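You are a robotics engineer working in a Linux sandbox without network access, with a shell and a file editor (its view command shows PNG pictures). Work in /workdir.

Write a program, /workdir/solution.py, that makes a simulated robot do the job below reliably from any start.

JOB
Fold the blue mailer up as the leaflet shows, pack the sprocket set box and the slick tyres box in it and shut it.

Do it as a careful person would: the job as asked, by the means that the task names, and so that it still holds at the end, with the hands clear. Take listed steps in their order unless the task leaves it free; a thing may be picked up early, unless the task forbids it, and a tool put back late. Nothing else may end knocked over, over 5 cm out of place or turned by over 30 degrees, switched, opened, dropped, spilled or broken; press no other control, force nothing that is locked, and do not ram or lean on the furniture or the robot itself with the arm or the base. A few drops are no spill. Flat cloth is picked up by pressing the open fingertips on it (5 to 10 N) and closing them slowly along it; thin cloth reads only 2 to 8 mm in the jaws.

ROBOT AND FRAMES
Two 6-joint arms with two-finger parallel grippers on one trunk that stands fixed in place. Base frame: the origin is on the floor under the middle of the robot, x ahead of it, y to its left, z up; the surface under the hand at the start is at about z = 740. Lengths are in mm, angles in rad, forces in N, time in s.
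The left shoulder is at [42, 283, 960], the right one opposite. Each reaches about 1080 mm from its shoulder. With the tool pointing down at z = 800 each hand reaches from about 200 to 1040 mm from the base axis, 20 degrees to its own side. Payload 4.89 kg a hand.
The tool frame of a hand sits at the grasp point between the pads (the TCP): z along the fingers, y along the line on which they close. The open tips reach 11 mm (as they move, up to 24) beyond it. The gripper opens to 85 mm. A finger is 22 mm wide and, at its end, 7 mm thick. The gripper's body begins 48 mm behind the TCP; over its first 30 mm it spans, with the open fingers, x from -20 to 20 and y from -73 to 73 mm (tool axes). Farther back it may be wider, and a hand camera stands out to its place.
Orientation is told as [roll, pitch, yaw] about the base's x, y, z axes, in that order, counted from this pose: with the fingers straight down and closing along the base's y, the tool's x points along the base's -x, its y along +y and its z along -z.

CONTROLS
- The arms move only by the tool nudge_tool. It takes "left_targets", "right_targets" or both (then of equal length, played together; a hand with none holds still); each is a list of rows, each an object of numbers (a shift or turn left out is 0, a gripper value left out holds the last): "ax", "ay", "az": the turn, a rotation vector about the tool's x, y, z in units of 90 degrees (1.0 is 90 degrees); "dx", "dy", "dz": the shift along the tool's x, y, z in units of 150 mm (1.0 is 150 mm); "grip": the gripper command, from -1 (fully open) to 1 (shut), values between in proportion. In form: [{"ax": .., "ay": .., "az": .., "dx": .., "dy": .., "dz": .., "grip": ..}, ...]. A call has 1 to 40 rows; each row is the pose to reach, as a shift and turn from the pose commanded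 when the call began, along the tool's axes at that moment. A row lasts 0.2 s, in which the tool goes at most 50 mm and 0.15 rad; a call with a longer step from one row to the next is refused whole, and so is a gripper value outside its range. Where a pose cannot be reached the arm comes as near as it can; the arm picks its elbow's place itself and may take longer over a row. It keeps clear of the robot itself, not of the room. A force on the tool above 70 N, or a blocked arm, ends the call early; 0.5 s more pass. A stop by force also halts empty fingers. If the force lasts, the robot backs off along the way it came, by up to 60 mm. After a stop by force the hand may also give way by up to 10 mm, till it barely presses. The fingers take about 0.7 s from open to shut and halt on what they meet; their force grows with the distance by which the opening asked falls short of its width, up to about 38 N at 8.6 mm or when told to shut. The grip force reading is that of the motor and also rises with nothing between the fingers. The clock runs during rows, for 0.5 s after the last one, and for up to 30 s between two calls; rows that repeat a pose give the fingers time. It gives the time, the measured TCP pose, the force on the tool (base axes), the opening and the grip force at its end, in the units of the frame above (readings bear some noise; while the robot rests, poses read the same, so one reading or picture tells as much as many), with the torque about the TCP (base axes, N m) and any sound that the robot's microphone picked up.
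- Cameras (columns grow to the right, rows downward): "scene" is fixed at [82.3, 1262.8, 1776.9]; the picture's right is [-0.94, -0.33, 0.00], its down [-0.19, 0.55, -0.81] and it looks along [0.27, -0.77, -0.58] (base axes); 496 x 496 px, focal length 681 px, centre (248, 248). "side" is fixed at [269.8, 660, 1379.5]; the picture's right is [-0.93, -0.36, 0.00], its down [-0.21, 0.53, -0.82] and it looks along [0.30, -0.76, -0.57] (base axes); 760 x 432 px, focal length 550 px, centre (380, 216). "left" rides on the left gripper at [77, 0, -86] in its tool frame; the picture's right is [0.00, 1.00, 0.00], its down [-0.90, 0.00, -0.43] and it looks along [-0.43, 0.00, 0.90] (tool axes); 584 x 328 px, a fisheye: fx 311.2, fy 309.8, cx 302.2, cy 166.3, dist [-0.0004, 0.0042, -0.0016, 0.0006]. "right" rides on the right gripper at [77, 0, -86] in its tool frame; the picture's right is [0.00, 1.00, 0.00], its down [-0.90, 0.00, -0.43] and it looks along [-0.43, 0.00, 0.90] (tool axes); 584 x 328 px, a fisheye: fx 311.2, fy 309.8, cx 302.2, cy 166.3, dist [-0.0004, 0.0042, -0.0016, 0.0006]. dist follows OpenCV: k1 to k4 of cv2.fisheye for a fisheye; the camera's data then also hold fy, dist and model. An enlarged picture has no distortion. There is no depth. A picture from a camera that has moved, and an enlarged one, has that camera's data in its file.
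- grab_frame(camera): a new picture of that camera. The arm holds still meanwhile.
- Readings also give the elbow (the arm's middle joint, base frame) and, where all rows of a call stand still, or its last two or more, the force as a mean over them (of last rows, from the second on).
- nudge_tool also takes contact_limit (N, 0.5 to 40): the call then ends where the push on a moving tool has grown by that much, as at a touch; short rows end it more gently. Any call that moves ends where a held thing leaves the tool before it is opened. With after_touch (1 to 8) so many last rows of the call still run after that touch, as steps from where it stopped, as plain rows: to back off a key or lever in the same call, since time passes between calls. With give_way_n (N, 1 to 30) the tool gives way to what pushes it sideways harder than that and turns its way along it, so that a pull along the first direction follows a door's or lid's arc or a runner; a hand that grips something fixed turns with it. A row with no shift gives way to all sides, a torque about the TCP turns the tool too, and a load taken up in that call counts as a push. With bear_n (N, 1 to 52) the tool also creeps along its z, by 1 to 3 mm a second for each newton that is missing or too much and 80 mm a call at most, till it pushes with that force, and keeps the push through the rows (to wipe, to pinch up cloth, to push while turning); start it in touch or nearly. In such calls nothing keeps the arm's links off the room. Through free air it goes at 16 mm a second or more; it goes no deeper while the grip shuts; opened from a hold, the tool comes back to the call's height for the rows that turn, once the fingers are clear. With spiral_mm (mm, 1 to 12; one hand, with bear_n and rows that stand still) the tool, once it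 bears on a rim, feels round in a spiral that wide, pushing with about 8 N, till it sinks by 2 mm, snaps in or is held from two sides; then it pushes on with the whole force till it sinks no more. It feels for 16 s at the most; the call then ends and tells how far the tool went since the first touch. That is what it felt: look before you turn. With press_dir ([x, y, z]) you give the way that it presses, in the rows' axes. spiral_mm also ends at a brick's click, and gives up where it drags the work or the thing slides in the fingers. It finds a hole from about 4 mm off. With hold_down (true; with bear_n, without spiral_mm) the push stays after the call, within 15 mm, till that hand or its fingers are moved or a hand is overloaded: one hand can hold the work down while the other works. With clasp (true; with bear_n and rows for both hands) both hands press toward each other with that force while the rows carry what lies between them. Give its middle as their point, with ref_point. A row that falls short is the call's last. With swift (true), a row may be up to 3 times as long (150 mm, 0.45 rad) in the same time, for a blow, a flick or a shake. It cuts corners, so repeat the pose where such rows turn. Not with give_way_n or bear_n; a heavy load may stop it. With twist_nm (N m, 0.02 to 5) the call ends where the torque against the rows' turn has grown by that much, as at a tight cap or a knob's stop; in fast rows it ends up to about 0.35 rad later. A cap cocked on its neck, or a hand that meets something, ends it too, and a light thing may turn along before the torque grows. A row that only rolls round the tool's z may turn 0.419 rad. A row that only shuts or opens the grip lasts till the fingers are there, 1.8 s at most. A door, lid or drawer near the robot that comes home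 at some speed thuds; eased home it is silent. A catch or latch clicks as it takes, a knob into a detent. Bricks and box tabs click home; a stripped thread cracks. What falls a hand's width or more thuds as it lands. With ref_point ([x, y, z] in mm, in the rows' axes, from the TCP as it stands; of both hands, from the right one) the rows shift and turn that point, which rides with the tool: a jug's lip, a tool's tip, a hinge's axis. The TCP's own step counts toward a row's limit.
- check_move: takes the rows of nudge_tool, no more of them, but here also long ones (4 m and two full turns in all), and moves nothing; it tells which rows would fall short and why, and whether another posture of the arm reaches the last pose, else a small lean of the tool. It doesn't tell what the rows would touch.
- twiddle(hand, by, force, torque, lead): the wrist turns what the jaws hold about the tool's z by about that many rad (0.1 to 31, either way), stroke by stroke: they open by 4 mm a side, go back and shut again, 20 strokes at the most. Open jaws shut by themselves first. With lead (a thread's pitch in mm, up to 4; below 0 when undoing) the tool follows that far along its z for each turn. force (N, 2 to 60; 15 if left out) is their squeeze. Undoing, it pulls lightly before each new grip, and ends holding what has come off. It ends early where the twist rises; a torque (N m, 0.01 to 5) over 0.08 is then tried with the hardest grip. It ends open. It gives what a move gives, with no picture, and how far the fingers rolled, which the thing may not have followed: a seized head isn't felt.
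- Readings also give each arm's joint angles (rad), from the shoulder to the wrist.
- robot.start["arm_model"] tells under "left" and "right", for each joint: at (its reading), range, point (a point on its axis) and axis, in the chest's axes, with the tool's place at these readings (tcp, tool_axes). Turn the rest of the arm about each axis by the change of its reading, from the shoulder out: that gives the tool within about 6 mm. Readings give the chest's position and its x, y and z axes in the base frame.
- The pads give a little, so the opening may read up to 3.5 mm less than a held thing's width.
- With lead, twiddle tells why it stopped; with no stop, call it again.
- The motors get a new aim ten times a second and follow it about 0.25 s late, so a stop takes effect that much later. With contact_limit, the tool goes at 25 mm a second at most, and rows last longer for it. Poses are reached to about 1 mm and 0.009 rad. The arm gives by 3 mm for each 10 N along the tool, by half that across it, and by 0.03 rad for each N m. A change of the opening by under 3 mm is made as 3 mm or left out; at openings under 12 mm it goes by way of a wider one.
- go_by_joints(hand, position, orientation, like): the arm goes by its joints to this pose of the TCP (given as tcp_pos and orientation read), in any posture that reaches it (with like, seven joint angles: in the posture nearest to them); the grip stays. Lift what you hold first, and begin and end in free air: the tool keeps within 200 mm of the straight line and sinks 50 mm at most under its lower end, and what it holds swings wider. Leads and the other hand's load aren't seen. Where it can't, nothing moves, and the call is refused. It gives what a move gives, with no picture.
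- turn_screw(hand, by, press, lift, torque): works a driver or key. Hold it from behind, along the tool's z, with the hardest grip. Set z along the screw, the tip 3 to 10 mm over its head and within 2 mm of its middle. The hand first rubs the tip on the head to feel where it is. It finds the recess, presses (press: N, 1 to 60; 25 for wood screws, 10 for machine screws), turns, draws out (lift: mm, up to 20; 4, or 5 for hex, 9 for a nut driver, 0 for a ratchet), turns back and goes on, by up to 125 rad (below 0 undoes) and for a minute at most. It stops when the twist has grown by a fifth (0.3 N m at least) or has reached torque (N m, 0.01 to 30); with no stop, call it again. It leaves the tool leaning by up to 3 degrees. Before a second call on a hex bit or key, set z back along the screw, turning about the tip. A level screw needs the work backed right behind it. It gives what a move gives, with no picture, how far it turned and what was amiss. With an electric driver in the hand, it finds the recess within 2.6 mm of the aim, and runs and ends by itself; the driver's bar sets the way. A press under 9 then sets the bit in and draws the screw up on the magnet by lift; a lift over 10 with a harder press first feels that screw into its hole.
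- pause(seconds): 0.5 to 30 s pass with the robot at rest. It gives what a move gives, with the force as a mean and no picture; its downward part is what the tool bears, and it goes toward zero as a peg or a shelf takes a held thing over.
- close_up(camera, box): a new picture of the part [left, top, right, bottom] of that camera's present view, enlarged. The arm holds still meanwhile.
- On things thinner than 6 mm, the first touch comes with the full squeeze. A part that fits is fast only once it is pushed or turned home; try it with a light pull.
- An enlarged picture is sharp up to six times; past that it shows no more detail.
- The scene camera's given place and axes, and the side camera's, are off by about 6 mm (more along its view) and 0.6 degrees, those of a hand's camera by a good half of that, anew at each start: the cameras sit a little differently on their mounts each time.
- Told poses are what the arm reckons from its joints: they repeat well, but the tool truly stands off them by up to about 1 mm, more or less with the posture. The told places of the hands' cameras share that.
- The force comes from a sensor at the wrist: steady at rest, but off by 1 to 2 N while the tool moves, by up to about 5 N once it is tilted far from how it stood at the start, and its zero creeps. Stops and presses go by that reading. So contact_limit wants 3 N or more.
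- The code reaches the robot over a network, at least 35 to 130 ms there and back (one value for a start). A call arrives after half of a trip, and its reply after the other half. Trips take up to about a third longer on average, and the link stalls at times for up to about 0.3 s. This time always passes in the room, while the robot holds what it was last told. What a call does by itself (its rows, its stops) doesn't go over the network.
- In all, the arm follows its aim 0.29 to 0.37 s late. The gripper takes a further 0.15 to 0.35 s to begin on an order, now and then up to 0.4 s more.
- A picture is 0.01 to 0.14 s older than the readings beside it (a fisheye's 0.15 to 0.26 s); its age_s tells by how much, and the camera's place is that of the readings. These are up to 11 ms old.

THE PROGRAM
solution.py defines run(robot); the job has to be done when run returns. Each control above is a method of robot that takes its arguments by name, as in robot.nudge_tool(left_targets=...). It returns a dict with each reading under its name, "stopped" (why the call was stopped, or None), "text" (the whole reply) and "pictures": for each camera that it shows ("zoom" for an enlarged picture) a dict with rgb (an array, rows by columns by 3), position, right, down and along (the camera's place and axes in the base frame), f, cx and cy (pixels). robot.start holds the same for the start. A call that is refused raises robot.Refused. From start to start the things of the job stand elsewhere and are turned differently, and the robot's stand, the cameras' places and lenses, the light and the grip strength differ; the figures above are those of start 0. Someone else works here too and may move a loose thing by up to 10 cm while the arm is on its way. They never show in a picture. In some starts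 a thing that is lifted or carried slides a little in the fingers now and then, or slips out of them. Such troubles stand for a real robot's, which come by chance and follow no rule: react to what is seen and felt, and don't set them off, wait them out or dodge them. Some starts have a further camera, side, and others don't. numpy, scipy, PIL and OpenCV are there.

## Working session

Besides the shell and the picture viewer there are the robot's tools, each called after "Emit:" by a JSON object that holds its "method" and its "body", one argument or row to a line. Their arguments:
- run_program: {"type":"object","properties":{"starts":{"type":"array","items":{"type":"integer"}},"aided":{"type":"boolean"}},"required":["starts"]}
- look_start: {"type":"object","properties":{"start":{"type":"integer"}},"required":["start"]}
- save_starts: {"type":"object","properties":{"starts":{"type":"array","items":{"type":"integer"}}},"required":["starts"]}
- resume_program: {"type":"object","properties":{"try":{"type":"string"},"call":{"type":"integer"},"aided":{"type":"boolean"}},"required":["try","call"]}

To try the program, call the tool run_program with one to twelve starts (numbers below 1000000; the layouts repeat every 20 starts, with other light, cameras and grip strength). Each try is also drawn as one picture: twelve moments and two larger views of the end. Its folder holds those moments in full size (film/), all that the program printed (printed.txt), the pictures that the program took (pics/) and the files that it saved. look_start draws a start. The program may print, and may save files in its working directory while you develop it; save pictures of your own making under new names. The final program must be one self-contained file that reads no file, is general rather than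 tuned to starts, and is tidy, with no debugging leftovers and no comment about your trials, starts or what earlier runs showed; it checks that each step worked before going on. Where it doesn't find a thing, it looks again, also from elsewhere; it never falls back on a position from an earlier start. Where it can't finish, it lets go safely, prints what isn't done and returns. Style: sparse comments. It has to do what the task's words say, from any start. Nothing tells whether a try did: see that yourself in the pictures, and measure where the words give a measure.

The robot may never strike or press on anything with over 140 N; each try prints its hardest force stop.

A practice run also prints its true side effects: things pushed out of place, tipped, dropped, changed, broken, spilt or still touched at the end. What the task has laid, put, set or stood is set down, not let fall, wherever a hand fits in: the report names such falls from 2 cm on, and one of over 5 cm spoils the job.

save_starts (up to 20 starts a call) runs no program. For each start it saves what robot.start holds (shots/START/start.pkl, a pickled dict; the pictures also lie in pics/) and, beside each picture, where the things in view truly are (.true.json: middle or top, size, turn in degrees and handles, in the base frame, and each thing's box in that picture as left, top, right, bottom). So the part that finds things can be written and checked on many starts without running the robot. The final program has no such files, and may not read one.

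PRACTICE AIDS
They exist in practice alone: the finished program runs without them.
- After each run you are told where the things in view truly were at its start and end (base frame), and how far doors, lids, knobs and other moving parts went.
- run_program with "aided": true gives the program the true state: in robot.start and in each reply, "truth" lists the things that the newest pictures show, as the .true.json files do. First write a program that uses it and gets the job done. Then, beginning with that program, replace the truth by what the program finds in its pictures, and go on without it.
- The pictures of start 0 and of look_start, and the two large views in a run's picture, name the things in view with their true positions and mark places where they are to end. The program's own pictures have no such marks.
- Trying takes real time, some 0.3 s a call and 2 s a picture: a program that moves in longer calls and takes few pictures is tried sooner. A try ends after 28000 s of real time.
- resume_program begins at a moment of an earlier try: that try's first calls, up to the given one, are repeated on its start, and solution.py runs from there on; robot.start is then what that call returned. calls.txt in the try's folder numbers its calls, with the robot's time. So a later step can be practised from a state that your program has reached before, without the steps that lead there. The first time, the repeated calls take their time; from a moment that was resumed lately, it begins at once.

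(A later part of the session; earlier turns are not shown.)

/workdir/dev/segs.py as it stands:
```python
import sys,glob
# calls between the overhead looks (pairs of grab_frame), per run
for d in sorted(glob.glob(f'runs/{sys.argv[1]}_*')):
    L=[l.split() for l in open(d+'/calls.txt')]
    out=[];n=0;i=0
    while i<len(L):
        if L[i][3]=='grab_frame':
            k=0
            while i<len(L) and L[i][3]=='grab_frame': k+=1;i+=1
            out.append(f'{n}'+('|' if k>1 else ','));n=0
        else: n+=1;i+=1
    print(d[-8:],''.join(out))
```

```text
truly, parts that move: blue mailer right inner wall turns from 90 (shut) to 0 (open) degrees: -0 at the start, -0 to 101.5 on the way, 85.3 at the end; blue mailer right wall top turns from 90 (shut) to 0 (open) degrees: -0 at the start, -0 to 99.1 on the way, 94 at the end; blue mailer right outer wall turns from 90 (shut) to 0 (open) degrees: -0 at the start, -0 to 90.4 on the way, 89.6 at the end; blue mailer right front ear turns from 90 (shut) to 0 (open) degrees: -0 at the start, -36.8 to 159 on the way, 89.4 at the end; blue mailer right back ear turns from 90 (shut) to 0 (open) degrees: 0 at the start, -18.2 to 150.7 on the way, 89.5 at the end; blue mailer left front ear turns from 90 (shut) to 0 (open) degrees: -0 at the start, -36.8 to 156.2 on the way, 89.4 at the end; blue mailer left inner wall turns from 90 (shut) to 0 (open) degrees: -0 at the start, -0 to 109.6 on the way, 85.5 at the end; blue mailer right lid wing turns from 90 (shut) to 0 (open) degrees: 0 at the start, -0.3 to 161.5 on the way, 93.7 at the end
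The mailer is folded, packed and shut.

start 150375: the program ran to its end; ended at 550 s after 255 calls; force stops 0; side effects: none; picture: runs/059_start150375/film.png
truly, at the start (base frame, mm): blue mailer middle [438.0, 1.0, 741.0], turned 146.0 degrees; sprocket set box middle [528.0, 299.0, 749.0], turned 174.0 degrees; blue mailer inside top [436.0, -3.0, 743.0], turned 146.0 degrees; slick tyres box middle [517.0, -342.0, 749.0], turned 87.0 degrees; blue mailer left back ear middle [478.0, -124.0, 741.0], turned to 0.0 degrees (shut 90.0, open 0.0); blue mailer left lid wing middle [425.0, -189.0, 741.0], turned to 0.0 degrees (shut 90.0, open 0.0); blue mailer left inner wall middle [590.0, -102.0, 741.0], turned to -0.0 degrees (shut 90.0, open 0.0); blue mailer left wall top middle [562.0, -83.0, 741.0], turned to -0.0 degrees (shut 90.0, open 0.0); blue mailer left outer wall middle [533.0, -64.0, 741.0], turned to -0.0 degrees (shut 90.0, open 0.0); blue mailer back wall middle [392.0, -68.0, 741.0], turned to -0.0 degrees (shut 90.0, open 0.0); blue mailer lid middle [346.0, -136.0, 741.0], turned to -0.0 degrees (shut 90.0, open 0.0); blue mailer left front ear middle [569.0, 11.0, 741.0], turned to -0.0 degrees (shut 90.0, open 0.0); blue mailer tuck flap middle [303.0, -200.0, 741.0], turned to -0.0 degrees (shut 90.0, open 0.0); blue mailer front wall middle [484.0, 69.0, 741.0], turned to 0.0 degrees (shut 90.0, open 0.0); blue mailer right lid wing middle [267.0, -83.0, 741.0], turned to 0.0 degrees (shut 90.0, open 0.0); blue mailer right back ear middle [307.0, -10.0, 741.0], turned to 0.0 degrees (shut 90.0, open 0.0)
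truly, at the end (base frame, mm): blue mailer middle [438.0, 0.0, 741.0], turned -92.0 degrees; sprocket set box middle [447.0, -38.0, 752.0], turned 179.0 degrees; blue mailer inside top [442.0, 0.0, 743.0], turned -92.0 degrees; slick tyres box middle [447.0, 32.0, 752.0], turned -2.0 degrees; blue mailer left wall top middle [441.0, 80.0, 804.0], turned to 94.1 degrees (shut 90.0, open 0.0); blue mailer right wall top middle [435.0, -80.0, 804.0], turned to 93.4 degrees (shut 90.0, open 0.0); blue mailer left outer wall middle [441.0, 83.0, 773.0], turned to 89.6 degrees (shut 90.0, open 0.0); blue mailer left back ear middle [469.0, 79.0, 771.0], turned to 89.9 degrees (shut 90.0, open 0.0); blue mailer right back ear middle [464.0, -81.0, 771.0], turned to 89.5 degrees (shut 90.0, open 0.0); blue mailer left lid wing middle [442.0, 70.0, 779.0], turned to 93.7 degrees (shut 90.0, open 0.0); blue mailer right outer wall middle [435.0, -84.0, 773.0], turned to 89.6 degrees (shut 90.0, open 0.0); blue mailer right lid wing middle [437.0, -71.0, 779.0], turned to 92.4 degrees (shut 90.0, open 0.0); blue mailer left inner wall middle [441.0, 76.0, 773.0], turned to 85.3 degrees (shut 90.0, open 0.0); blue mailer right inner wall middle [436.0, -77.0, 773.0], turned to 86.0 degrees (shut 90.0, open 0.0); blue mailer left front ear middle [412.0, 81.0, 772.0], turned to 89.7 degrees (shut 90.0, open 0.0); blue mailer right front ear middle [406.0, -79.0, 772.0], turned to 89.4 degrees (shut 90.0, open 0.0)
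truly, parts that move: blue mailer left back ear turns from 90 (shut) to 0 (open) degrees: 0 at the start, -19.5 to 162 on the way, 89.9 at the end; blue mailer left lid wing turns from 90 (shut) to 0 (open) degrees: 0 at the start, -0.3 to 161.4 on the way, 93.7 at the end; blue mailer left inner wall turns from 90 (shut) to 0 (open) degrees: -0 at the start, -0 to 110 on the way, 85.3 at the end; blue mailer left wall top turns from 90 (shut) to 0 (open) degrees: -0 at the start, -1.4 to 97.7 on the way, 94.1 at the end; blue mailer left outer wall turns from 90 (shut) to 0 (open) degrees: -0 at the start, -0.1 to 90.5 on the way, 89.6 at the end; blue mailer back wall turns from 90 (shut) to 0 (open) degrees: -0 at the start, -0 to 145.1 on the way, 89.4 at the end; blue mailer lid turns from 90 (shut) to 0 (open) degrees: -0 at the start, -5 to 91.5 on the way, 91.4 at the end; blue mailer left front ear turns from 90 (shut) to 0 (open) degrees: -0 at the start, -54.7 to 159 on the way, 89.7 at the end
The mailer is folded, packed and shut.

start 150496: the program ran to its end; ended at 553 s after 261 calls; force stops 0; side effects: none; picture: runs/059_start150496/film.png
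truly, at the start (base frame, mm): blue mailer middle [510.0, -154.0, 741.0], turned -76.0 degrees; sprocket set box middle [642.0, 159.0, 749.0], turned -155.0 degrees; blue mailer inside top [514.0, -153.0, 743.0], turned -76.0 degrees; slick tyres box middle [620.0, -434.0, 749.0], turned 158.0 degrees; blue mailer right inner wall middle [553.0, -333.0, 741.0], turned to -0.0 degrees (shut 90.0, open 0.0); blue mailer right wall top middle [545.0, -300.0, 741.0], turned to -0.0 degrees (shut 90.0, open 0.0); blue mailer right outer wall middle [537.0, -266.0, 741.0], turned to -0.0 degrees (shut 90.0, open 0.0); blue mailer right back ear middle [613.0, -235.0, 741.0], turned to 0.0 degrees (shut 90.0, open 0.0); blue mailer left back ear middle [565.0, -35.0, 741.0], turned to 0.0 degrees (shut 90.0, open 0.0); blue mailer left inner wall middle [467.0, 25.0, 741.0], turned to -0.0 degrees (shut 90.0, open 0.0); blue mailer left wall top middle [475.0, -8.0, 741.0], turned to -0.0 degrees (shut 90.0, open 0.0); blue mailer right lid wing middle [692.0, -208.0, 741.0], turned to 0.0 degrees (shut 90.0, open 0.0); blue mailer left lid wing middle [648.0, -23.0, 741.0], turned to 0.0 degrees (shut 90.0, open 0.0); blue mailer left outer wall middle [483.0, -42.0, 741.0], turned to -0.0 degrees (shut 90.0, open 0.0); blue mailer right front ear middle [455.0, -273.0, 741.0], turned to -0.0 degrees (shut 90.0, open 0.0); blue mailer back wall middle [591.0, -135.0, 741.0], turned to -0.0 degrees (shut 90.0, open 0.0)
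truly, at the end (base frame, mm): blue mailer middle [506.0, -125.0, 741.0], turned -86.0 degrees; sprocket set box middle [519.0, -159.0, 752.0], turned -175.0 degrees; blue mailer inside top [510.0, -125.0, 743.0], turned -86.0 degrees; slick tyres box middle [511.0, -89.0, 752.0], turned -175.0 degrees; blue mailer right wall top middle [513.0, -205.0, 804.0], turned to 93.5 degrees (shut 90.0, open 0.0); blue mailer left wall top middle [500.0, -45.0, 804.0], turned to 93.2 degrees (shut 90.0, open 0.0); blue mailer right outer wall middle [513.0, -208.0, 773.0], turned to 89.6 degrees (shut 90.0, open 0.0); blue mailer left back ear middle [528.0, -43.0, 771.0], turned to 89.5 degrees (shut 90.0, open 0.0); blue mailer right back ear middle [541.0, -202.0, 771.0], turned to 89.8 degrees (shut 90.0, open 0.0); blue mailer right lid wing middle [513.0, -195.0, 779.0], turned to 93.9 degrees (shut 90.0, open 0.0); blue mailer left outer wall middle [500.0, -42.0, 773.0], turned to 89.6 degrees (shut 90.0, open 0.0); blue mailer left lid wing middle [502.0, -54.0, 779.0], turned to 92.9 degrees (shut 90.0, open 0.0); blue mailer right inner wall middle [512.0, -201.0, 773.0], turned to 85.9 degrees (shut 90.0, open 0.0); blue mailer left inner wall middle [500.0, -49.0, 773.0], turned to 86.2 degrees (shut 90.0, open 0.0); blue mailer right front ear middle [483.0, -207.0, 772.0], turned to 89.8 degrees (shut 90.0, open 0.0); blue mailer left front ear middle [471.0, -47.0, 772.0], turned to 89.4 degrees (shut 90.0, open 0.0)
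truly, parts that move: blue mailer right inner wall turns from 90 (shut) to 0 (open) degrees: -0 at the start, -0 to 110 on the way, 85.9 at the end; blue mailer right wall top turns from 90 (shut) to 0 (open) degrees: -0 at the start, -1.5 to 98 on the way, 93.5 at the end; blue mailer right outer wall turns from 90 (shut) to 0 (open) degrees: -0 at the start, -0.1 to 90.5 on the way, 89.6 at the end; blue mailer right back ear turns from 90 (shut) to 0 (open) degrees: 0 at the start, -17.1 to 160.3 on the way, 89.8 at the end; blue mailer left back ear turns from 90 (shut) to 0 (open) degrees: 0 at the start, -17.1 to 153.7 on the way, 89.5 at the end; blue mailer left inner wall turns from 90 (shut) to 0 (open) degrees: -0 at the start, -0 to 109.7 on the way, 86.2 at the end; blue mailer left wall top turns from 90 (shut) to 0 (open) degrees: -0 at the start, -0 to 98.3 on the way, 93.2 at the end; blue mailer right lid wing turns from 90 (shut) to 0 (open) degrees: 0 at the start, -0.1 to 162.4 on the way, 93.9 at the end
The mailer is folded, packed and shut.

start 150617: the program ran to its end; ended at 541 s after 255 calls; force stops 0; side effects: none; picture: runs/059_start150617/film.png
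truly, at the start (base frame, mm): blue mailer middle [445.0, -4.0, 741.0], turned 29.0 degrees; sprocket set box middle [534.0, 258.0, 749.0], turned 166.0 degrees; blue mailer inside top [443.0, -1.0, 743.0], turned 29.0 degrees; slick tyres box middle [531.0, -262.0, 749.0], turned 33.0 degrees; mailer leaflet middle [835.0, 94.0, 873.0], turned -78.0 degrees; blue mailer right inner wall middle [606.0, 84.0, 741.0], turned to -0.0 degrees (shut 90.0, open 0.0); blue mailer right wall top middle [577.0, 68.0, 741.0], turned to -0.0 degrees (shut 90.0, open 0.0); blue mailer right back ear middle [496.0, 117.0, 741.0], turned to 0.0 degrees (shut 90.0, open 0.0); blue mailer right outer wall middle [546.0, 51.0, 741.0], turned to -0.0 degrees (shut 90.0, open 0.0); blue mailer right lid wing middle [450.0, 186.0, 741.0], turned to 0.0 degrees (shut 90.0, open 0.0); blue mailer front wall middle [485.0, -77.0, 741.0], turned to 0.0 degrees (shut 90.0, open 0.0); blue mailer left front ear middle [394.0, -125.0, 741.0], turned to -0.0 degrees (shut 90.0, open 0.0); blue mailer right front ear middle [574.0, -26.0, 741.0], turned to -0.0 degrees (shut 90.0, open 0.0); blue mailer back wall middle [405.0, 69.0, 741.0], turned to -0.0 degrees (shut 90.0, open 0.0); blue mailer lid middle [366.0, 140.0, 741.0], turned to -0.0 degrees (shut 90.0, open 0.0); blue mailer left outer wall middle [344.0, -59.0, 741.0], turned to -0.0 degrees (shut 90.0, open 0.0)
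truly, at the end (base frame, mm): blue mailer middle [424.0, -2.0, 741.0], turned -88.0 degrees; sprocket set box middle [436.0, -38.0, 752.0], turned -177.0 degrees; blue mailer inside top [428.0, -2.0, 743.0], turned -88.0 degrees; slick tyres box middle [430.0, 32.0, 752.0], turned 2.0 degrees; blue mailer right wall top middle [427.0, -82.0, 804.0], turned to 93.8 degrees (shut 90.0, open 0.0); blue mailer left wall top middle [422.0, 78.0, 804.0], turned to 93.4 degrees (shut 90.0, open 0.0); blue mailer left back ear middle [450.0, 79.0, 771.0], turned to 89.5 degrees (shut 90.0, open 0.0); blue mailer right outer wall middle [427.0, -85.0, 773.0], turned to 89.6 degrees (shut 90.0, open 0.0); blue mailer right back ear middle [455.0, -81.0, 771.0], turned to 89.5 degrees (shut 90.0, open 0.0); blue mailer left outer wall middle [422.0, 82.0, 773.0], turned to 89.6 degrees (shut 90.0, open 0.0); blue mailer right lid wing middle [428.0, -72.0, 779.0], turned to 93.1 degrees (shut 90.0, open 0.0); blue mailer left lid wing middle [423.0, 68.0, 779.0], turned to 94.6 degrees (shut 90.0, open 0.0); blue mailer right inner wall middle [427.0, -78.0, 773.0], turned to 85.5 degrees (shut 90.0, open 0.0); blue mailer left inner wall middle [422.0, 75.0, 773.0], turned to 86.0 degrees (shut 90.0, open 0.0); blue mailer right front ear middle [397.0, -83.0, 772.0], turned to 89.6 degrees (shut 90.0, open 0.0); blue mailer left front ear middle [392.0, 77.0, 772.0], turned to 89.4 degrees (shut 90.0, open 0.0)
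truly, parts that move: blue mailer right inner wall turns from 90 (shut) to 0 (open) degrees: -0 at the start, -0 to 110.5 on the way, 85.5 at the end; blue mailer right wall top turns from 90 (shut) to 0 (open) degrees: -0 at the start, -1.6 to 98.1 on the way, 93.8 at the end; blue mailer right back ear turns from 90 (shut) to 0 (open) degrees: 0 at the start, -18.5 to 159 on the way, 89.5 at the end; blue mailer right outer wall turns from 90 (shut) to 0 (open) degrees: -0 at the start, -0.3 to 90.4 on the way, 89.6 at the end; blue mailer right lid wing turns from 90 (shut) to 0 (open) degrees: 0 at the start, 0 to 160.5 on the way, 93.1 at the end; blue mailer front wall turns from 90 (shut) to 0 (open) degrees: 0 at the start, 0 to 152.2 on the way, 89.2 at the end; blue mailer left front ear turns from 90 (shut) to 0 (open) degrees: -0 at the start, -48.6 to 158.3 on the way, 89.4 at the end; blue mailer right front ear turns from 90 (shut) to 0 (open) degrees: -0 at the start, -48.6 to 158.4 on the way, 89.6 at the end
The mailer is folded, packed and shut.

start 150738: the program ran to its end; ended at 548 s after 254 calls; force stops 0; side effects: none; picture: runs/059_start150738/film.png
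truly, at the start (base frame, mm): blue mailer middle [580.0, -79.0, 741.0], turned -115.0 degrees; sprocket set box middle [688.0, 229.0, 749.0], turned -171.0 degrees; blue mailer inside top [584.0, -81.0, 743.0], turned -115.0 degrees; slick tyres box middle [638.0, -399.0, 749.0], turned -169.0 degrees; blue mailer left inner wall middle [657.0, 88.0, 741.0], turned to -0.0 degrees (shut 90.0, open 0.0); blue mailer left wall top middle [643.0, 57.0, 741.0], turned to -0.0 degrees (shut 90.0, open 0.0); blue mailer left front ear middle [549.0, 48.0, 741.0], turned to -0.0 degrees (shut 90.0, open 0.0); blue mailer left outer wall middle [628.0, 25.0, 741.0], turned to -0.0 degrees (shut 90.0, open 0.0); blue mailer right inner wall middle [503.0, -246.0, 741.0], turned to -0.0 degrees (shut 90.0, open 0.0); blue mailer right wall top middle [517.0, -215.0, 741.0], turned to -0.0 degrees (shut 90.0, open 0.0); blue mailer right back ear middle [611.0, -206.0, 741.0], turned to 0.0 degrees (shut 90.0, open 0.0); blue mailer right lid wing middle [690.0, -234.0, 741.0], turned to 0.0 degrees (shut 90.0, open 0.0); blue mailer right outer wall middle [532.0, -184.0, 741.0], turned to -0.0 degrees (shut 90.0, open 0.0); blue mailer left back ear middle [697.0, -20.0, 741.0], turned to 0.0 degrees (shut 90.0, open 0.0); blue mailer front wall middle [505.0, -45.0, 741.0], turned to 0.0 degrees (shut 90.0, open 0.0); blue mailer right front ear middle [463.0, -138.0, 741.0], turned to -0.0 degrees (shut 90.0, open 0.0)
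truly, at the end (base frame, mm): blue mailer middle [568.0, -49.0, 741.0], turned -93.0 degrees; sprocket set box middle [577.0, -83.0, 752.0], turned 176.0 degrees; blue mailer inside top [572.0, -50.0, 743.0], turned -93.0 degrees; blue mailer left wall top middle [573.0, 31.0, 804.0], turned to 94.0 degrees (shut 90.0, open 0.0); blue mailer right wall top middle [564.0, -129.0, 804.0], turned to 93.2 degrees (shut 90.0, open 0.0); blue mailer left outer wall middle [573.0, 34.0, 773.0], turned to 89.6 degrees (shut 90.0, open 0.0); blue mailer right outer wall middle [564.0, -133.0, 773.0], turned to 89.6 degrees (shut 90.0, open 0.0); blue mailer left back ear middle [601.0, 29.0, 771.0], turned to 89.8 degrees (shut 90.0, open 0.0); blue mailer left lid wing middle [574.0, 21.0, 779.0], turned to 92.6 degrees (shut 90.0, open 0.0); blue mailer right lid wing middle [566.0, -120.0, 779.0], turned to 92.5 degrees (shut 90.0, open 0.0); blue mailer left inner wall middle [573.0, 27.0, 773.0], turned to 85.3 degrees (shut 90.0, open 0.0); blue mailer right inner wall middle [564.0, -126.0, 773.0], turned to 86.1 degrees (shut 90.0, open 0.0); blue mailer left front ear middle [544.0, 32.0, 772.0], turned to 89.6 degrees (shut 90.0, open 0.0); blue mailer right front ear middle [535.0, -128.0, 772.0], turned to 89.4 degrees (shut 90.0, open 0.0); blue mailer lid middle [569.0, -49.0, 802.0], turned to 91.4 degrees (shut 90.0, open 0.0); blue mailer back wall middle [619.0, -52.0, 773.0], turned to 91.2 degrees (shut 90.0, open 0.0)
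truly, parts that move: blue mailer left inner wall turns from 90 (shut) to 0 (open) degrees: -0 at the start, -0 to 108.4 on the way, 85.3 at the end; blue mailer left wall top turns from 90 (shut) to 0 (open) degrees: -0 at the start, -1.4 to 97.1 on the way, 94 at the end; blue mailer left front ear turns from 90 (shut) to 0 (open) degrees: -0 at the start, -44.9 to 156.3 on the way, 89.6 at the end; blue mailer left outer wall turns from 90 (shut) to 0 (open) degrees: -0 at the start, -0.1 to 90.4 on the way, 89.6 at the end; blue mailer right inner wall turns from 90 (shut) to 0 (open) degrees: -0 at the start, -0 to 108.8 on the way, 86.1 at the end; blue mailer right wall top turns from 90 (shut) to 0 (open) degrees: -0 at the start, -0 to 98.5 on the way, 93.2 at the end; blue mailer right back ear turns from 90 (shut) to 0 (open) degrees: 0 at the start, -17.9 to 152.4 on the way, 89.5 at the end; blue mailer right lid wing turns from 90 (shut) to 0 (open) degrees: 0 at the start, 0 to 159.8 on the way, 92.5 at the end
The mailer is folded, packed and shut.

start 150859: the program ran to its end; ended at 558 s after 260 calls; force stops 0; side effects: none; picture: runs/059_start150859/film.png
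truly, at the start (base frame, mm): blue mailer middle [593.0, -15.0, 741.0], turned -77.0 degrees; sprocket set box middle [591.0, 337.0, 749.0], turned 44.0 degrees; blue mailer inside top [597.0, -14.0, 743.0], turned -77.0 degrees; slick tyres box middle [663.0, -271.0, 749.0], turned 165.0 degrees; blue mailer left lid wing middle [732.0, 114.0, 741.0], turned to 0.0 degrees (shut 90.0, open 0.0); blue mailer right inner wall middle [634.0, -194.0, 741.0], turned to -0.0 degrees (shut 90.0, open 0.0); blue mailer right wall top middle [626.0, -161.0, 741.0], turned to -0.0 degrees (shut 90.0, open 0.0); blue mailer left back ear middle [650.0, 103.0, 741.0], turned to 0.0 degrees (shut 90.0, open 0.0); blue mailer right outer wall middle [618.0, -127.0, 741.0], turned to -0.0 degrees (shut 90.0, open 0.0); blue mailer right front ear middle [536.0, -133.0, 741.0], turned to -0.0 degrees (shut 90.0, open 0.0); blue mailer left inner wall middle [552.0, 164.0, 741.0], turned to -0.0 degrees (shut 90.0, open 0.0); blue mailer left wall top middle [560.0, 131.0, 741.0], turned to -0.0 degrees (shut 90.0, open 0.0); blue mailer right back ear middle [695.0, -97.0, 741.0], turned to 0.0 degrees (shut 90.0, open 0.0); blue mailer left outer wall middle [568.0, 97.0, 741.0], turned to -0.0 degrees (shut 90.0, open 0.0); blue mailer lid middle [753.0, 22.0, 741.0], turned to -0.0 degrees (shut 90.0, open 0.0); blue mailer tuck flap middle [829.0, 39.0, 741.0], turned to -0.0 degrees (shut 90.0, open 0.0)
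truly, at the end (base frame, mm): blue mailer middle [538.0, 6.0, 741.0], turned -87.0 degrees; sprocket set box middle [550.0, -29.0, 752.0], turned 3.0 degrees; blue mailer inside top [542.0, 6.0, 743.0], turned -87.0 degrees; slick tyres box middle [543.0, 41.0, 752.0], turned -176.0 degrees; blue mailer right wall top middle [541.0, -74.0, 804.0], turned to 94.1 degrees (shut 90.0, open 0.0); blue mailer left wall top middle [534.0, 86.0, 804.0], turned to 93.6 degrees (shut 90.0, open 0.0); blue mailer left back ear middle [562.0, 87.0, 771.0], turned to 89.5 degrees (shut 90.0, open 0.0); blue mailer right outer wall middle [542.0, -78.0, 773.0], turned to 89.6 degrees (shut 90.0, open 0.0); blue mailer right back ear middle [570.0, -73.0, 771.0], turned to 89.5 degrees (shut 90.0, open 0.0); blue mailer left outer wall middle [534.0, 89.0, 773.0], turned to 89.6 degrees (shut 90.0, open 0.0); blue mailer right lid wing middle [542.0, -65.0, 779.0], turned to 93.0 degrees (shut 90.0, open 0.0); blue mailer left lid wing middle [536.0, 76.0, 779.0], turned to 93.4 degrees (shut 90.0, open 0.0); blue mailer right inner wall middle [541.0, -71.0, 773.0], turned to 85.3 degrees (shut 90.0, open 0.0); blue mailer left inner wall middle [534.0, 82.0, 773.0], turned to 85.7 degrees (shut 90.0, open 0.0); blue mailer right front ear middle [512.0, -76.0, 772.0], turned to 89.7 degrees (shut 90.0, open 0.0); blue mailer left front ear middle [505.0, 84.0, 772.0], turned to 89.4 degrees (shut 90.0, open 0.0)
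truly, parts that move: blue mailer left lid wing turns from 90 (shut) to 0 (open) degrees: 0 at the start, 0 to 160.1 on the way, 93.4 at the end; blue mailer right inner wall turns from 90 (shut) to 0 (open) degrees: -0 at the start, -0 to 108.8 on the way, 85.3 at the end; blue mailer right wall top turns from 90 (shut) to 0 (open) degrees: -0 at the start, -1.3 to 97.9 on the way, 94.1 at the end; blue mailer left back ear turns from 90 (shut) to 0 (open) degrees: 0 at the start, -19.4 to 153.8 on the way, 89.5 at the end; blue mailer right outer wall turns from 90 (shut) to 0 (open) degrees: -0 at the start, -0 to 90.5 on the way, 89.6 at the end; blue mailer right front ear turns from 90 (shut) to 0 (open) degrees: -0 at the start, -40.3 to 160.3 on the way, 89.7 at the end; blue mailer left inner wall turns from 90 (shut) to 0 (open) degrees: -0 at the start, -0 to 110.4 on the way, 85.7 at the end; blue mailer left wall top turns from 90 (shut) to 0 (open) degrees: -0 at the start, -0 to 98.5 on the way, 93.6 at the end
The mailer is folded, packed and shut.

start 150968: the program ran to its end; ended at 552 s after 255 calls; force stops 0; side effects: none; picture: runs/059_start150968/film.png
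truly, at the start (base frame, mm): blue mailer middle [533.0, -76.0, 741.0], turned -116.0 degrees; sprocket set box middle [668.0, 300.0, 749.0], turned 177.0 degrees; blue mailer inside top [537.0, -78.0, 743.0], turned -116.0 degrees; slick tyres box middle [655.0, -363.0, 749.0], turned -95.0 degrees; blue mailer left inner wall middle [612.0, 90.0, 741.0], turned to -0.0 degrees (shut 90.0, open 0.0); blue mailer left front ear middle [504.0, 52.0, 741.0], turned to -0.0 degrees (shut 90.0, open 0.0); blue mailer left wall top middle [598.0, 59.0, 741.0], turned to -0.0 degrees (shut 90.0, open 0.0); blue mailer left outer wall middle [583.0, 28.0, 741.0], turned to -0.0 degrees (shut 90.0, open 0.0); blue mailer right lid wing middle [640.0, -233.0, 741.0], turned to 0.0 degrees (shut 90.0, open 0.0); blue mailer left back ear middle [651.0, -19.0, 741.0], turned to 0.0 degrees (shut 90.0, open 0.0); blue mailer right back ear middle [562.0, -204.0, 741.0], turned to 0.0 degrees (shut 90.0, open 0.0); blue mailer front wall middle [458.0, -40.0, 741.0], turned to 0.0 degrees (shut 90.0, open 0.0); blue mailer right inner wall middle [454.0, -242.0, 741.0], turned to -0.0 degrees (shut 90.0, open 0.0); blue mailer right wall top middle [468.0, -211.0, 741.0], turned to -0.0 degrees (shut 90.0, open 0.0); blue mailer right outer wall middle [483.0, -180.0, 741.0], turned to -0.0 degrees (shut 90.0, open 0.0); blue mailer back wall middle [608.0, -112.0, 741.0], turned to -0.0 degrees (shut 90.0, open 0.0)
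truly, at the end (base frame, mm): blue mailer middle [525.0, 2.0, 741.0], turned -92.0 degrees; sprocket set box middle [534.0, -34.0, 752.0], turned 178.0 degrees; blue mailer inside top [529.0, 2.0, 743.0], turned -92.0 degrees; slick tyres box middle [533.0, 37.0, 752.0], turned 178.0 degrees; blue mailer left wall top middle [528.0, 82.0, 804.0], turned to 93.9 degrees (shut 90.0, open 0.0); blue mailer right wall top middle [522.0, -78.0, 804.0], turned to 93.6 degrees (shut 90.0, open 0.0); blue mailer right back ear middle [550.0, -79.0, 771.0], turned to 89.5 degrees (shut 90.0, open 0.0); blue mailer left outer wall middle [528.0, 85.0, 773.0], turned to 89.6 degrees (shut 90.0, open 0.0); blue mailer left back ear middle [556.0, 81.0, 771.0], turned to 89.8 degrees (shut 90.0, open 0.0); blue mailer right outer wall middle [522.0, -82.0, 773.0], turned to 89.6 degrees (shut 90.0, open 0.0); blue mailer left lid wing middle [529.0, 72.0, 779.0], turned to 92.9 degrees (shut 90.0, open 0.0); blue mailer right lid wing middle [524.0, -69.0, 779.0], turned to 93.6 degrees (shut 90.0, open 0.0); blue mailer left inner wall middle [527.0, 78.0, 773.0], turned to 85.5 degrees (shut 90.0, open 0.0); blue mailer right inner wall middle [522.0, -75.0, 773.0], turned to 85.8 degrees (shut 90.0, open 0.0); blue mailer left front ear middle [498.0, 83.0, 772.0], turned to 89.8 degrees (shut 90.0, open 0.0); blue mailer right front ear middle [493.0, -77.0, 772.0], turned to 89.4 degrees (shut 90.0, open 0.0)
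truly, parts that move: blue mailer left inner wall turns from 90 (shut) to 0 (open) degrees: -0 at the start, -0 to 109.5 on the way, 85.5 at the end; blue mailer left front ear turns from 90 (shut) to 0 (open) degrees: -0 at the start, -40.8 to 159.5 on the way, 89.8 at the end; blue mailer left wall top turns from 90 (shut) to 0 (open) degrees: -0 at the start, -1.6 to 97.6 on the way, 93.9 at the end; blue mailer left outer wall turns from 90 (shut) to 0 (open) degrees: -0 at the start, -0.1 to 90.5 on the way, 89.6 at the end; blue mailer right lid wing turns from 90 (shut) to 0 (open) degrees: 0 at the start, -0.4 to 161.3 on the way, 93.6 at the end; blue mailer left back ear turns from 90 (shut) to 0 (open) degrees: 0 at the start, -19.9 to 160.3 on the way, 89.8 at the end; blue mailer right back ear turns from 90 (shut) to 0 (open) degrees: 0 at the start, -19.9 to 152.8 on the way, 89.5 at the end; blue mailer front wall turns from 90 (shut) to 0 (open) degrees: 0 at the start, 0 to 150.1 on the way, 89.2 at the end
The mailer is folded, packed and shut.

start 151085: the program ran to its end; ended at 540 s after 255 calls; force stops 0; side effects: none; picture: runs/059_start151085/film.png
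truly, at the start (base frame, mm): blue mailer middle [534.0, 90.0, 741.0], turned -112.0 degrees; sprocket set box middle [636.0, 382.0, 749.0], turned -43.0 degrees; blue mailer inside top [538.0, 89.0, 743.0], turned -112.0 degrees; slick tyres box middle [626.0, -325.0, 749.0], turned 13.0 degrees; blue mailer right lid wing middle [650.0, -60.0, 741.0], turned to 0.0 degrees (shut 90.0, open 0.0); blue mailer right back ear middle [571.0, -36.0, 741.0], turned to 0.0 degrees (shut 90.0, open 0.0); blue mailer left inner wall middle [603.0, 260.0, 741.0], turned to -0.0 degrees (shut 90.0, open 0.0); blue mailer left wall top middle [591.0, 229.0, 741.0], turned to -0.0 degrees (shut 90.0, open 0.0); blue mailer right inner wall middle [465.0, -80.0, 741.0], turned to -0.0 degrees (shut 90.0, open 0.0); blue mailer right wall top middle [478.0, -49.0, 741.0], turned to -0.0 degrees (shut 90.0, open 0.0); blue mailer lid middle [686.0, 28.0, 741.0], turned to -0.0 degrees (shut 90.0, open 0.0); blue mailer right outer wall middle [491.0, -16.0, 741.0], turned to -0.0 degrees (shut 90.0, open 0.0); blue mailer back wall middle [611.0, 59.0, 741.0], turned to -0.0 degrees (shut 90.0, open 0.0); blue mailer tuck flap middle [758.0, -1.0, 741.0], turned to -0.0 degrees (shut 90.0, open 0.0); blue mailer left outer wall middle [577.0, 197.0, 741.0], turned to -0.0 degrees (shut 90.0, open 0.0); blue mailer left back ear middle [648.0, 154.0, 741.0], turned to 0.0 degrees (shut 90.0, open 0.0)
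truly, at the end (base frame, mm): blue mailer middle [523.0, 0.0, 741.0], turned -90.0 degrees; sprocket set box middle [534.0, -35.0, 752.0], turned 0.0 degrees; blue mailer inside top [527.0, 0.0, 743.0], turned -90.0 degrees; slick tyres box middle [531.0, 35.0, 752.0], turned 0.0 degrees; blue mailer right wall top middle [523.0, -80.0, 804.0], turned to 94.4 degrees (shut 90.0, open 0.0); blue mailer left wall top middle [523.0, 81.0, 804.0], turned to 94.0 degrees (shut 90.0, open 0.0); blue mailer right back ear middle [552.0, -80.0, 771.0], turned to 89.5 degrees (shut 90.0, open 0.0); blue mailer right outer wall middle [523.0, -83.0, 773.0], turned to 89.6 degrees (shut 90.0, open 0.0); blue mailer right lid wing middle [525.0, -70.0, 779.0], turned to 93.4 degrees (shut 90.0, open 0.0); blue mailer left back ear middle [552.0, 80.0, 771.0], turned to 89.5 degrees (shut 90.0, open 0.0); blue mailer left outer wall middle [523.0, 84.0, 773.0], turned to 89.6 degrees (shut 90.0, open 0.0); blue mailer left lid wing middle [525.0, 71.0, 779.0], turned to 93.4 degrees (shut 90.0, open 0.0); blue mailer right inner wall middle [523.0, -76.0, 773.0], turned to 84.9 degrees (shut 90.0, open 0.0); blue mailer left inner wall middle [523.0, 77.0, 773.0], turned to 85.3 degrees (shut 90.0, open 0.0); blue mailer right front ear middle [494.0, -80.0, 772.0], turned to 89.4 degrees (shut 90.0, open 0.0); blue mailer left front ear middle [494.0, 80.0, 772.0], turned to 89.4 degrees (shut 90.0, open 0.0)
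truly, parts that move: blue mailer right lid wing turns from 90 (shut) to 0 (open) degrees: 0 at the start, -0.5 to 161.1 on the way, 93.4 at the end; blue mailer right back ear turns from 90 (shut) to 0 (open) degrees: 0 at the start, -20.4 to 152.6 on the way, 89.5 at the end; blue mailer left inner wall turns from 90 (shut) to 0 (open) degrees: -0 at the start, -0 to 109 on the way, 85.3 at the end; blue mailer left wall top turns from 90 (shut) to 0 (open) degrees: -0 at the start, -1.6 to 97.8 on the way, 94 at the end; blue mailer right inner wall turns from 90 (shut) to 0 (open) degrees: -0 at the start, -0 to 108.3 on the way, 84.9 at the end; blue mailer right wall top turns from 90 (shut) to 0 (open) degrees: -0 at the start, -0 to 98.5 on the way, 94.4 at the end; blue mailer lid turns from 90 (shut) to 0 (open) degrees: -0 at the start, -4.7 to 91.5 on the way, 91.4 at the end; blue mailer right outer wall turns from 90 (shut) to 0 (open) degrees: -0 at the start, -0 to 90.4 on the way, 89.6 at the end
The mailer is folded, packed and shut.

start 151200: the program ran to its end; ended at 555 s after 255 calls; force stops 0; side effects: none; picture: runs/059_start151200/film.png
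truly, at the start (base frame, mm): blue mailer middle [454.0, -42.0, 741.0], turned -62.0 degrees; sprocket set box middle [603.0, 250.0, 749.0], turned -1.0 degrees; blue mailer inside top [457.0, -40.0, 743.0], turned -62.0 degrees; slick tyres box middle [504.0, -317.0, 749.0], turned -33.0 degrees; blue mailer left lid wing middle [554.0, 119.0, 741.0], turned to 0.0 degrees (shut 90.0, open 0.0); blue mailer left back ear middle [477.0, 87.0, 741.0], turned to 0.0 degrees (shut 90.0, open 0.0); blue mailer lid middle [599.0, 36.0, 741.0], turned to -0.0 degrees (shut 90.0, open 0.0); blue mailer right inner wall middle [541.0, -204.0, 741.0], turned to -0.0 degrees (shut 90.0, open 0.0); blue mailer back wall middle [527.0, -3.0, 741.0], turned to -0.0 degrees (shut 90.0, open 0.0); blue mailer tuck flap middle [667.0, 72.0, 741.0], turned to -0.0 degrees (shut 90.0, open 0.0); blue mailer right wall top middle [525.0, -174.0, 741.0], turned to -0.0 degrees (shut 90.0, open 0.0); blue mailer left outer wall middle [399.0, 59.0, 741.0], turned to -0.0 degrees (shut 90.0, open 0.0); blue mailer left wall top middle [383.0, 90.0, 741.0], turned to -0.0 degrees (shut 90.0, open 0.0); blue mailer left inner wall middle [367.0, 120.0, 741.0], turned to -0.0 degrees (shut 90.0, open 0.0); blue mailer right back ear middle [574.0, -94.0, 741.0], turned to 0.0 degrees (shut 90.0, open 0.0); blue mailer right outer wall middle [508.0, -143.0, 741.0], turned to -0.0 degrees (shut 90.0, open 0.0)
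truly, at the end (base frame, mm): blue mailer middle [424.0, -15.0, 741.0], turned -89.0 degrees; sprocket set box middle [434.0, -50.0, 752.0], turned 2.0 degrees; blue mailer inside top [428.0, -15.0, 743.0], turned -89.0 degrees; slick tyres box middle [431.0, 19.0, 752.0], turned 1.0 degrees; blue mailer left wall top middle [423.0, 65.0, 804.0], turned to 93.8 degrees (shut 90.0, open 0.0); blue mailer right wall top middle [425.0, -95.0, 804.0], turned to 93.8 degrees (shut 90.0, open 0.0); blue mailer left back ear middle [452.0, 65.0, 771.0], turned to 89.5 degrees (shut 90.0, open 0.0); blue mailer left outer wall middle [423.0, 68.0, 773.0], turned to 89.6 degrees (shut 90.0, open 0.0); blue mailer left lid wing middle [425.0, 56.0, 779.0], turned to 93.0 degrees (shut 90.0, open 0.0); blue mailer right back ear middle [453.0, -95.0, 771.0], turned to 89.6 degrees (shut 90.0, open 0.0); blue mailer right outer wall middle [425.0, -99.0, 773.0], turned to 89.6 degrees (shut 90.0, open 0.0); blue mailer right lid wing middle [426.0, -86.0, 779.0], turned to 93.4 degrees (shut 90.0, open 0.0); blue mailer left inner wall middle [423.0, 61.0, 773.0], turned to 85.6 degrees (shut 90.0, open 0.0); blue mailer right inner wall middle [425.0, -92.0, 773.0], turned to 85.5 degrees (shut 90.0, open 0.0); blue mailer left front ear middle [394.0, 65.0, 772.0], turned to 89.4 degrees (shut 90.0, open 0.0); blue mailer right front ear middle [396.0, -96.0, 772.0], turned to 89.4 degrees (shut 90.0, open 0.0)
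truly, parts that move: blue mailer left lid wing turns from 90 (shut) to 0 (open) degrees: 0 at the start, -0.1 to 160.4 on the way, 93 at the end; blue mailer left back ear turns from 90 (shut) to 0 (open) degrees: 0 at the start, -20.1 to 152.2 on the way, 89.5 at the end; blue mailer lid turns from 90 (shut) to 0 (open) degrees: -0 at the start, -5 to 91.5 on the way, 91.4 at the end; blue mailer right inner wall turns from 90 (shut) to 0 (open) degrees: -0 at the start, -0 to 108.3 on the way, 85.5 at the end; blue mailer back wall turns from 90 (shut) to 0 (open) degrees: -0 at the start, -0 to 145.3 on the way, 89.4 at the end; blue mailer tuck flap turns from 90 (shut) to 0 (open) degrees: -0 at the start, -0 to 122.4 on the way, 88.2 at the end; blue mailer right wall top turns from 90 (shut) to 0 (open) degrees: -0 at the start, -1.3 to 97.1 on the way, 93.8 at the end; blue mailer left outer wall turns from 90 (shut) to 0 (open) degrees: -0 at the start, -0 to 90.4 on the way, 89.6 at the end
The mailer is folded, packed and shut.

start 151331: the program ran to its end; ended at 531 s after 255 calls; force stops 0; side effects: none; picture: runs/059_start151331/film.png
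truly, at the start (base frame, mm): blue mailer middle [461.0, 38.0, 741.0], turned 175.0 degrees; sprocket set box middle [449.0, 312.0, 749.0], turned -26.0 degrees; blue mailer inside top [461.0, 34.0, 743.0], turned 175.0 degrees; slick tyres box middle [523.0, -304.0, 749.0], turned 178.0 degrees; blue mailer left lid wing middle [540.0, -135.0, 741.0], turned to 0.0 degrees (shut 90.0, open 0.0); blue mailer tuck flap middle [438.0, -203.0, 741.0], turned to -0.0 degrees (shut 90.0, open 0.0); blue mailer lid middle [445.0, -126.0, 741.0], turned to -0.0 degrees (shut 90.0, open 0.0); blue mailer left back ear middle [555.0, -53.0, 741.0], turned to 0.0 degrees (shut 90.0, open 0.0); blue mailer back wall middle [453.0, -45.0, 741.0], turned to -0.0 degrees (shut 90.0, open 0.0); blue mailer right lid wing middle [351.0, -117.0, 741.0], turned to 0.0 degrees (shut 90.0, open 0.0); blue mailer left outer wall middle [576.0, 27.0, 741.0], turned to -0.0 degrees (shut 90.0, open 0.0); blue mailer left wall top middle [610.0, 24.0, 741.0], turned to -0.0 degrees (shut 90.0, open 0.0); blue mailer left inner wall middle [644.0, 20.0, 741.0], turned to -0.0 degrees (shut 90.0, open 0.0); blue mailer right back ear middle [351.0, -34.0, 741.0], turned to 0.0 degrees (shut 90.0, open 0.0); mailer leaflet middle [840.0, -20.0, 873.0], turned -90.0 degrees; blue mailer left front ear middle [571.0, 109.0, 741.0], turned to -0.0 degrees (shut 90.0, open 0.0)
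truly, at the end (base frame, mm): blue mailer middle [427.0, -27.0, 741.0], turned -91.0 degrees; sprocket set box middle [436.0, -62.0, 752.0], turned -1.0 degrees; blue mailer inside top [431.0, -27.0, 743.0], turned -91.0 degrees; slick tyres box middle [434.0, 8.0, 752.0], turned -180.0 degrees; blue mailer left wall top middle [428.0, 53.0, 804.0], turned to 94.0 degrees (shut 90.0, open 0.0); blue mailer right wall top middle [425.0, -107.0, 804.0], turned to 94.2 degrees (shut 90.0, open 0.0); blue mailer right back ear middle [453.0, -108.0, 771.0], turned to 89.5 degrees (shut 90.0, open 0.0); blue mailer left back ear middle [457.0, 53.0, 771.0], turned to 89.8 degrees (shut 90.0, open 0.0); blue mailer left outer wall middle [429.0, 57.0, 773.0], turned to 89.6 degrees (shut 90.0, open 0.0); blue mailer right outer wall middle [425.0, -110.0, 773.0], turned to 89.6 degrees (shut 90.0, open 0.0); blue mailer left lid wing middle [430.0, 43.0, 779.0], turned to 94.2 degrees (shut 90.0, open 0.0); blue mailer right lid wing middle [427.0, -97.0, 779.0], turned to 93.5 degrees (shut 90.0, open 0.0); blue mailer left inner wall middle [428.0, 50.0, 773.0], turned to 85.4 degrees (shut 90.0, open 0.0); blue mailer right inner wall middle [425.0, -103.0, 773.0], turned to 85.1 degrees (shut 90.0, open 0.0); blue mailer left front ear middle [399.0, 54.0, 772.0], turned to 89.7 degrees (shut 90.0, open 0.0); blue mailer right front ear middle [396.0, -106.0, 772.0], turned to 89.4 degrees (shut 90.0, open 0.0)
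truly, parts that move: blue mailer left lid wing turns from 90 (shut) to 0 (open) degrees: 0 at the start, 0 to 161.7 on the way, 94.2 at the end; blue mailer tuck flap turns from 90 (shut) to 0 (open) degrees: -0 at the start, -0 to 123.6 on the way, 88.1 at the end; blue mailer lid turns from 90 (shut) to 0 (open) degrees: -0 at the start, -4.6 to 91.5 on the way, 91.5 at the end; blue mailer left back ear turns from 90 (shut) to 0 (open) degrees: 0 at the start, -17.3 to 160.5 on the way, 89.8 at the end; blue mailer back wall turns from 90 (shut) to 0 (open) degrees: -0 at the start, -0 to 144.2 on the way, 89.4 at the end; blue mailer right lid wing turns from 90 (shut) to 0 (open) degrees: 0 at the start, -0.5 to 161 on the way, 93.5 at the end; blue mailer left outer wall turns from 90 (shut) to 0 (open) degrees: -0 at the start, -0 to 90.4 on the way, 89.6 at the end; blue mailer left wall top turns from 90 (shut) to 0 (open) degrees: -0 at the start, -1.3 to 98.1 on the way, 94 at the end
The mailer is folded, packed and shut.
```

```bash
cd /workdir; python3 dev/segs.py 059; for d in runs/059_*; do echo "$d: $(cat $d/printed.txt | tr '\n' '|')"; done; python3 - <<'E'
import cv2,glob,json,numpy as np
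rows=[]
for d in sorted(glob.glob('/workdir/runs/059_*')):
    L=sorted(glob.glob(d+'/pics/*_left.png')); R=sorted(glob.glob(d+'/pics/*_right.png'))
    pair=[]
    n=lambda f:int(f.split('/')[-1][:3])
    both=[(l,r) for l in L for r in R if n(r)==n(l)+1]
    for f in (both[-4][0],both[-1][0],both[-1][1]):
        im=cv2.imread(f)[20:200,170:410]; im=cv2.resize(im,(320,240),interpolation=cv2.INTER_CUBIC)
        cv2.putText(im,d[-6:]+' '+f.split('/')[-1][:-4],(4,14),0,.5,(0,255,255),2); pair.append(im)
    rows.append(np.hstack(pair))
cv2.imwrite('/workdir/tmp/sheet.png',np.vstack([np.hstack(rows[i:i+2]) for i in range(0,12,2)]))
E
```

```text
rt150012 1|1|1|2|15|1,9|1,29|1,16|1,16|1,23|1,23|3,1,4,6|3,4,6|1,15|1,11|1,13|
rt150133 1|1|1|2|15|1,9|1,29|1,16|1,16|1,23|1,23|3,4,6|3,4,6|1,15|1,11|1,13|
rt150254 1|1|1|2|15|1,9|1,29|1,16|1,16|1,23|1,23|3,4,6|3,4,6|1,15|1,11|1,13|
rt150375 1|1|1|2|15|1,9|1,29|1,16|1,16|1,23|1,23|3,4,6|3,4,6|1,15|1,11|1,13|
rt150496 1|1|1|2|15|1,9|1,29|1,16|1,16|1,23|1,23|1|1|3,4,6|3,4,6|1,15|1,11|1,13|
rt150617 1|1|1|2|15|1,9|1,29|1,16|1,16|1,23|1,23|3,4,6|3,4,6|1,15|1,11|1,13|
rt150738 1|1|1|2|15|1,9|1,29|1,16|1,16|1,23|1,23|3,4,6|3,4,6|1,15|1,10|1,13|
rt150859 1|1|1|2|15|1,9|1,29|1,16|1,16|1,24|1,25|3,4,6|3,1,4,6|1,15|1,11|1,13|
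rt150968 1|1|1|2|15|1,9|1,29|1,16|1,16|1,23|1,23|3,4,6|3,4,6|1,15|1,11|1,13|
rt151085 1|1|1|2|15|1,9|1,29|1,16|1,16|1,23|1,23|3,4,6|3,4,6|1,15|1,11|1,13|
rt151200 1|1|1|2|15|1,9|1,29|1,16|1,16|1,23|1,23|3,4,6|3,4,6|1,15|1,11|1,13|
rt151331 1|1|1|2|15|1,9|1,29|1,16|1,16|1,23|1,23|3,4,6|3,4,6|1,15|1,11|1,13|
runs/059_start150012: The mailer is folded, packed and shut.|
runs/059_start150133: The mailer is folded, packed and shut.|
runs/059_start150254: The mailer is folded, packed and shut.|
runs/059_start150375: The mailer is folded, packed and shut.|
runs/059_start150496: The mailer is folded, packed and shut.|
runs/059_start150617: The mailer is folded, packed and shut.|
runs/059_start150738: The mailer is folded, packed and shut.|
runs/059_start150859: The mailer is folded, packed and shut.|
runs/059_start150968: The mailer is folded, packed and shut.|
runs/059_start151085: The mailer is folded, packed and shut.|
runs/059_start151200: The mailer is folded, packed and shut.|
runs/059_start151331: The mailer is folded, packed and shut.|
```

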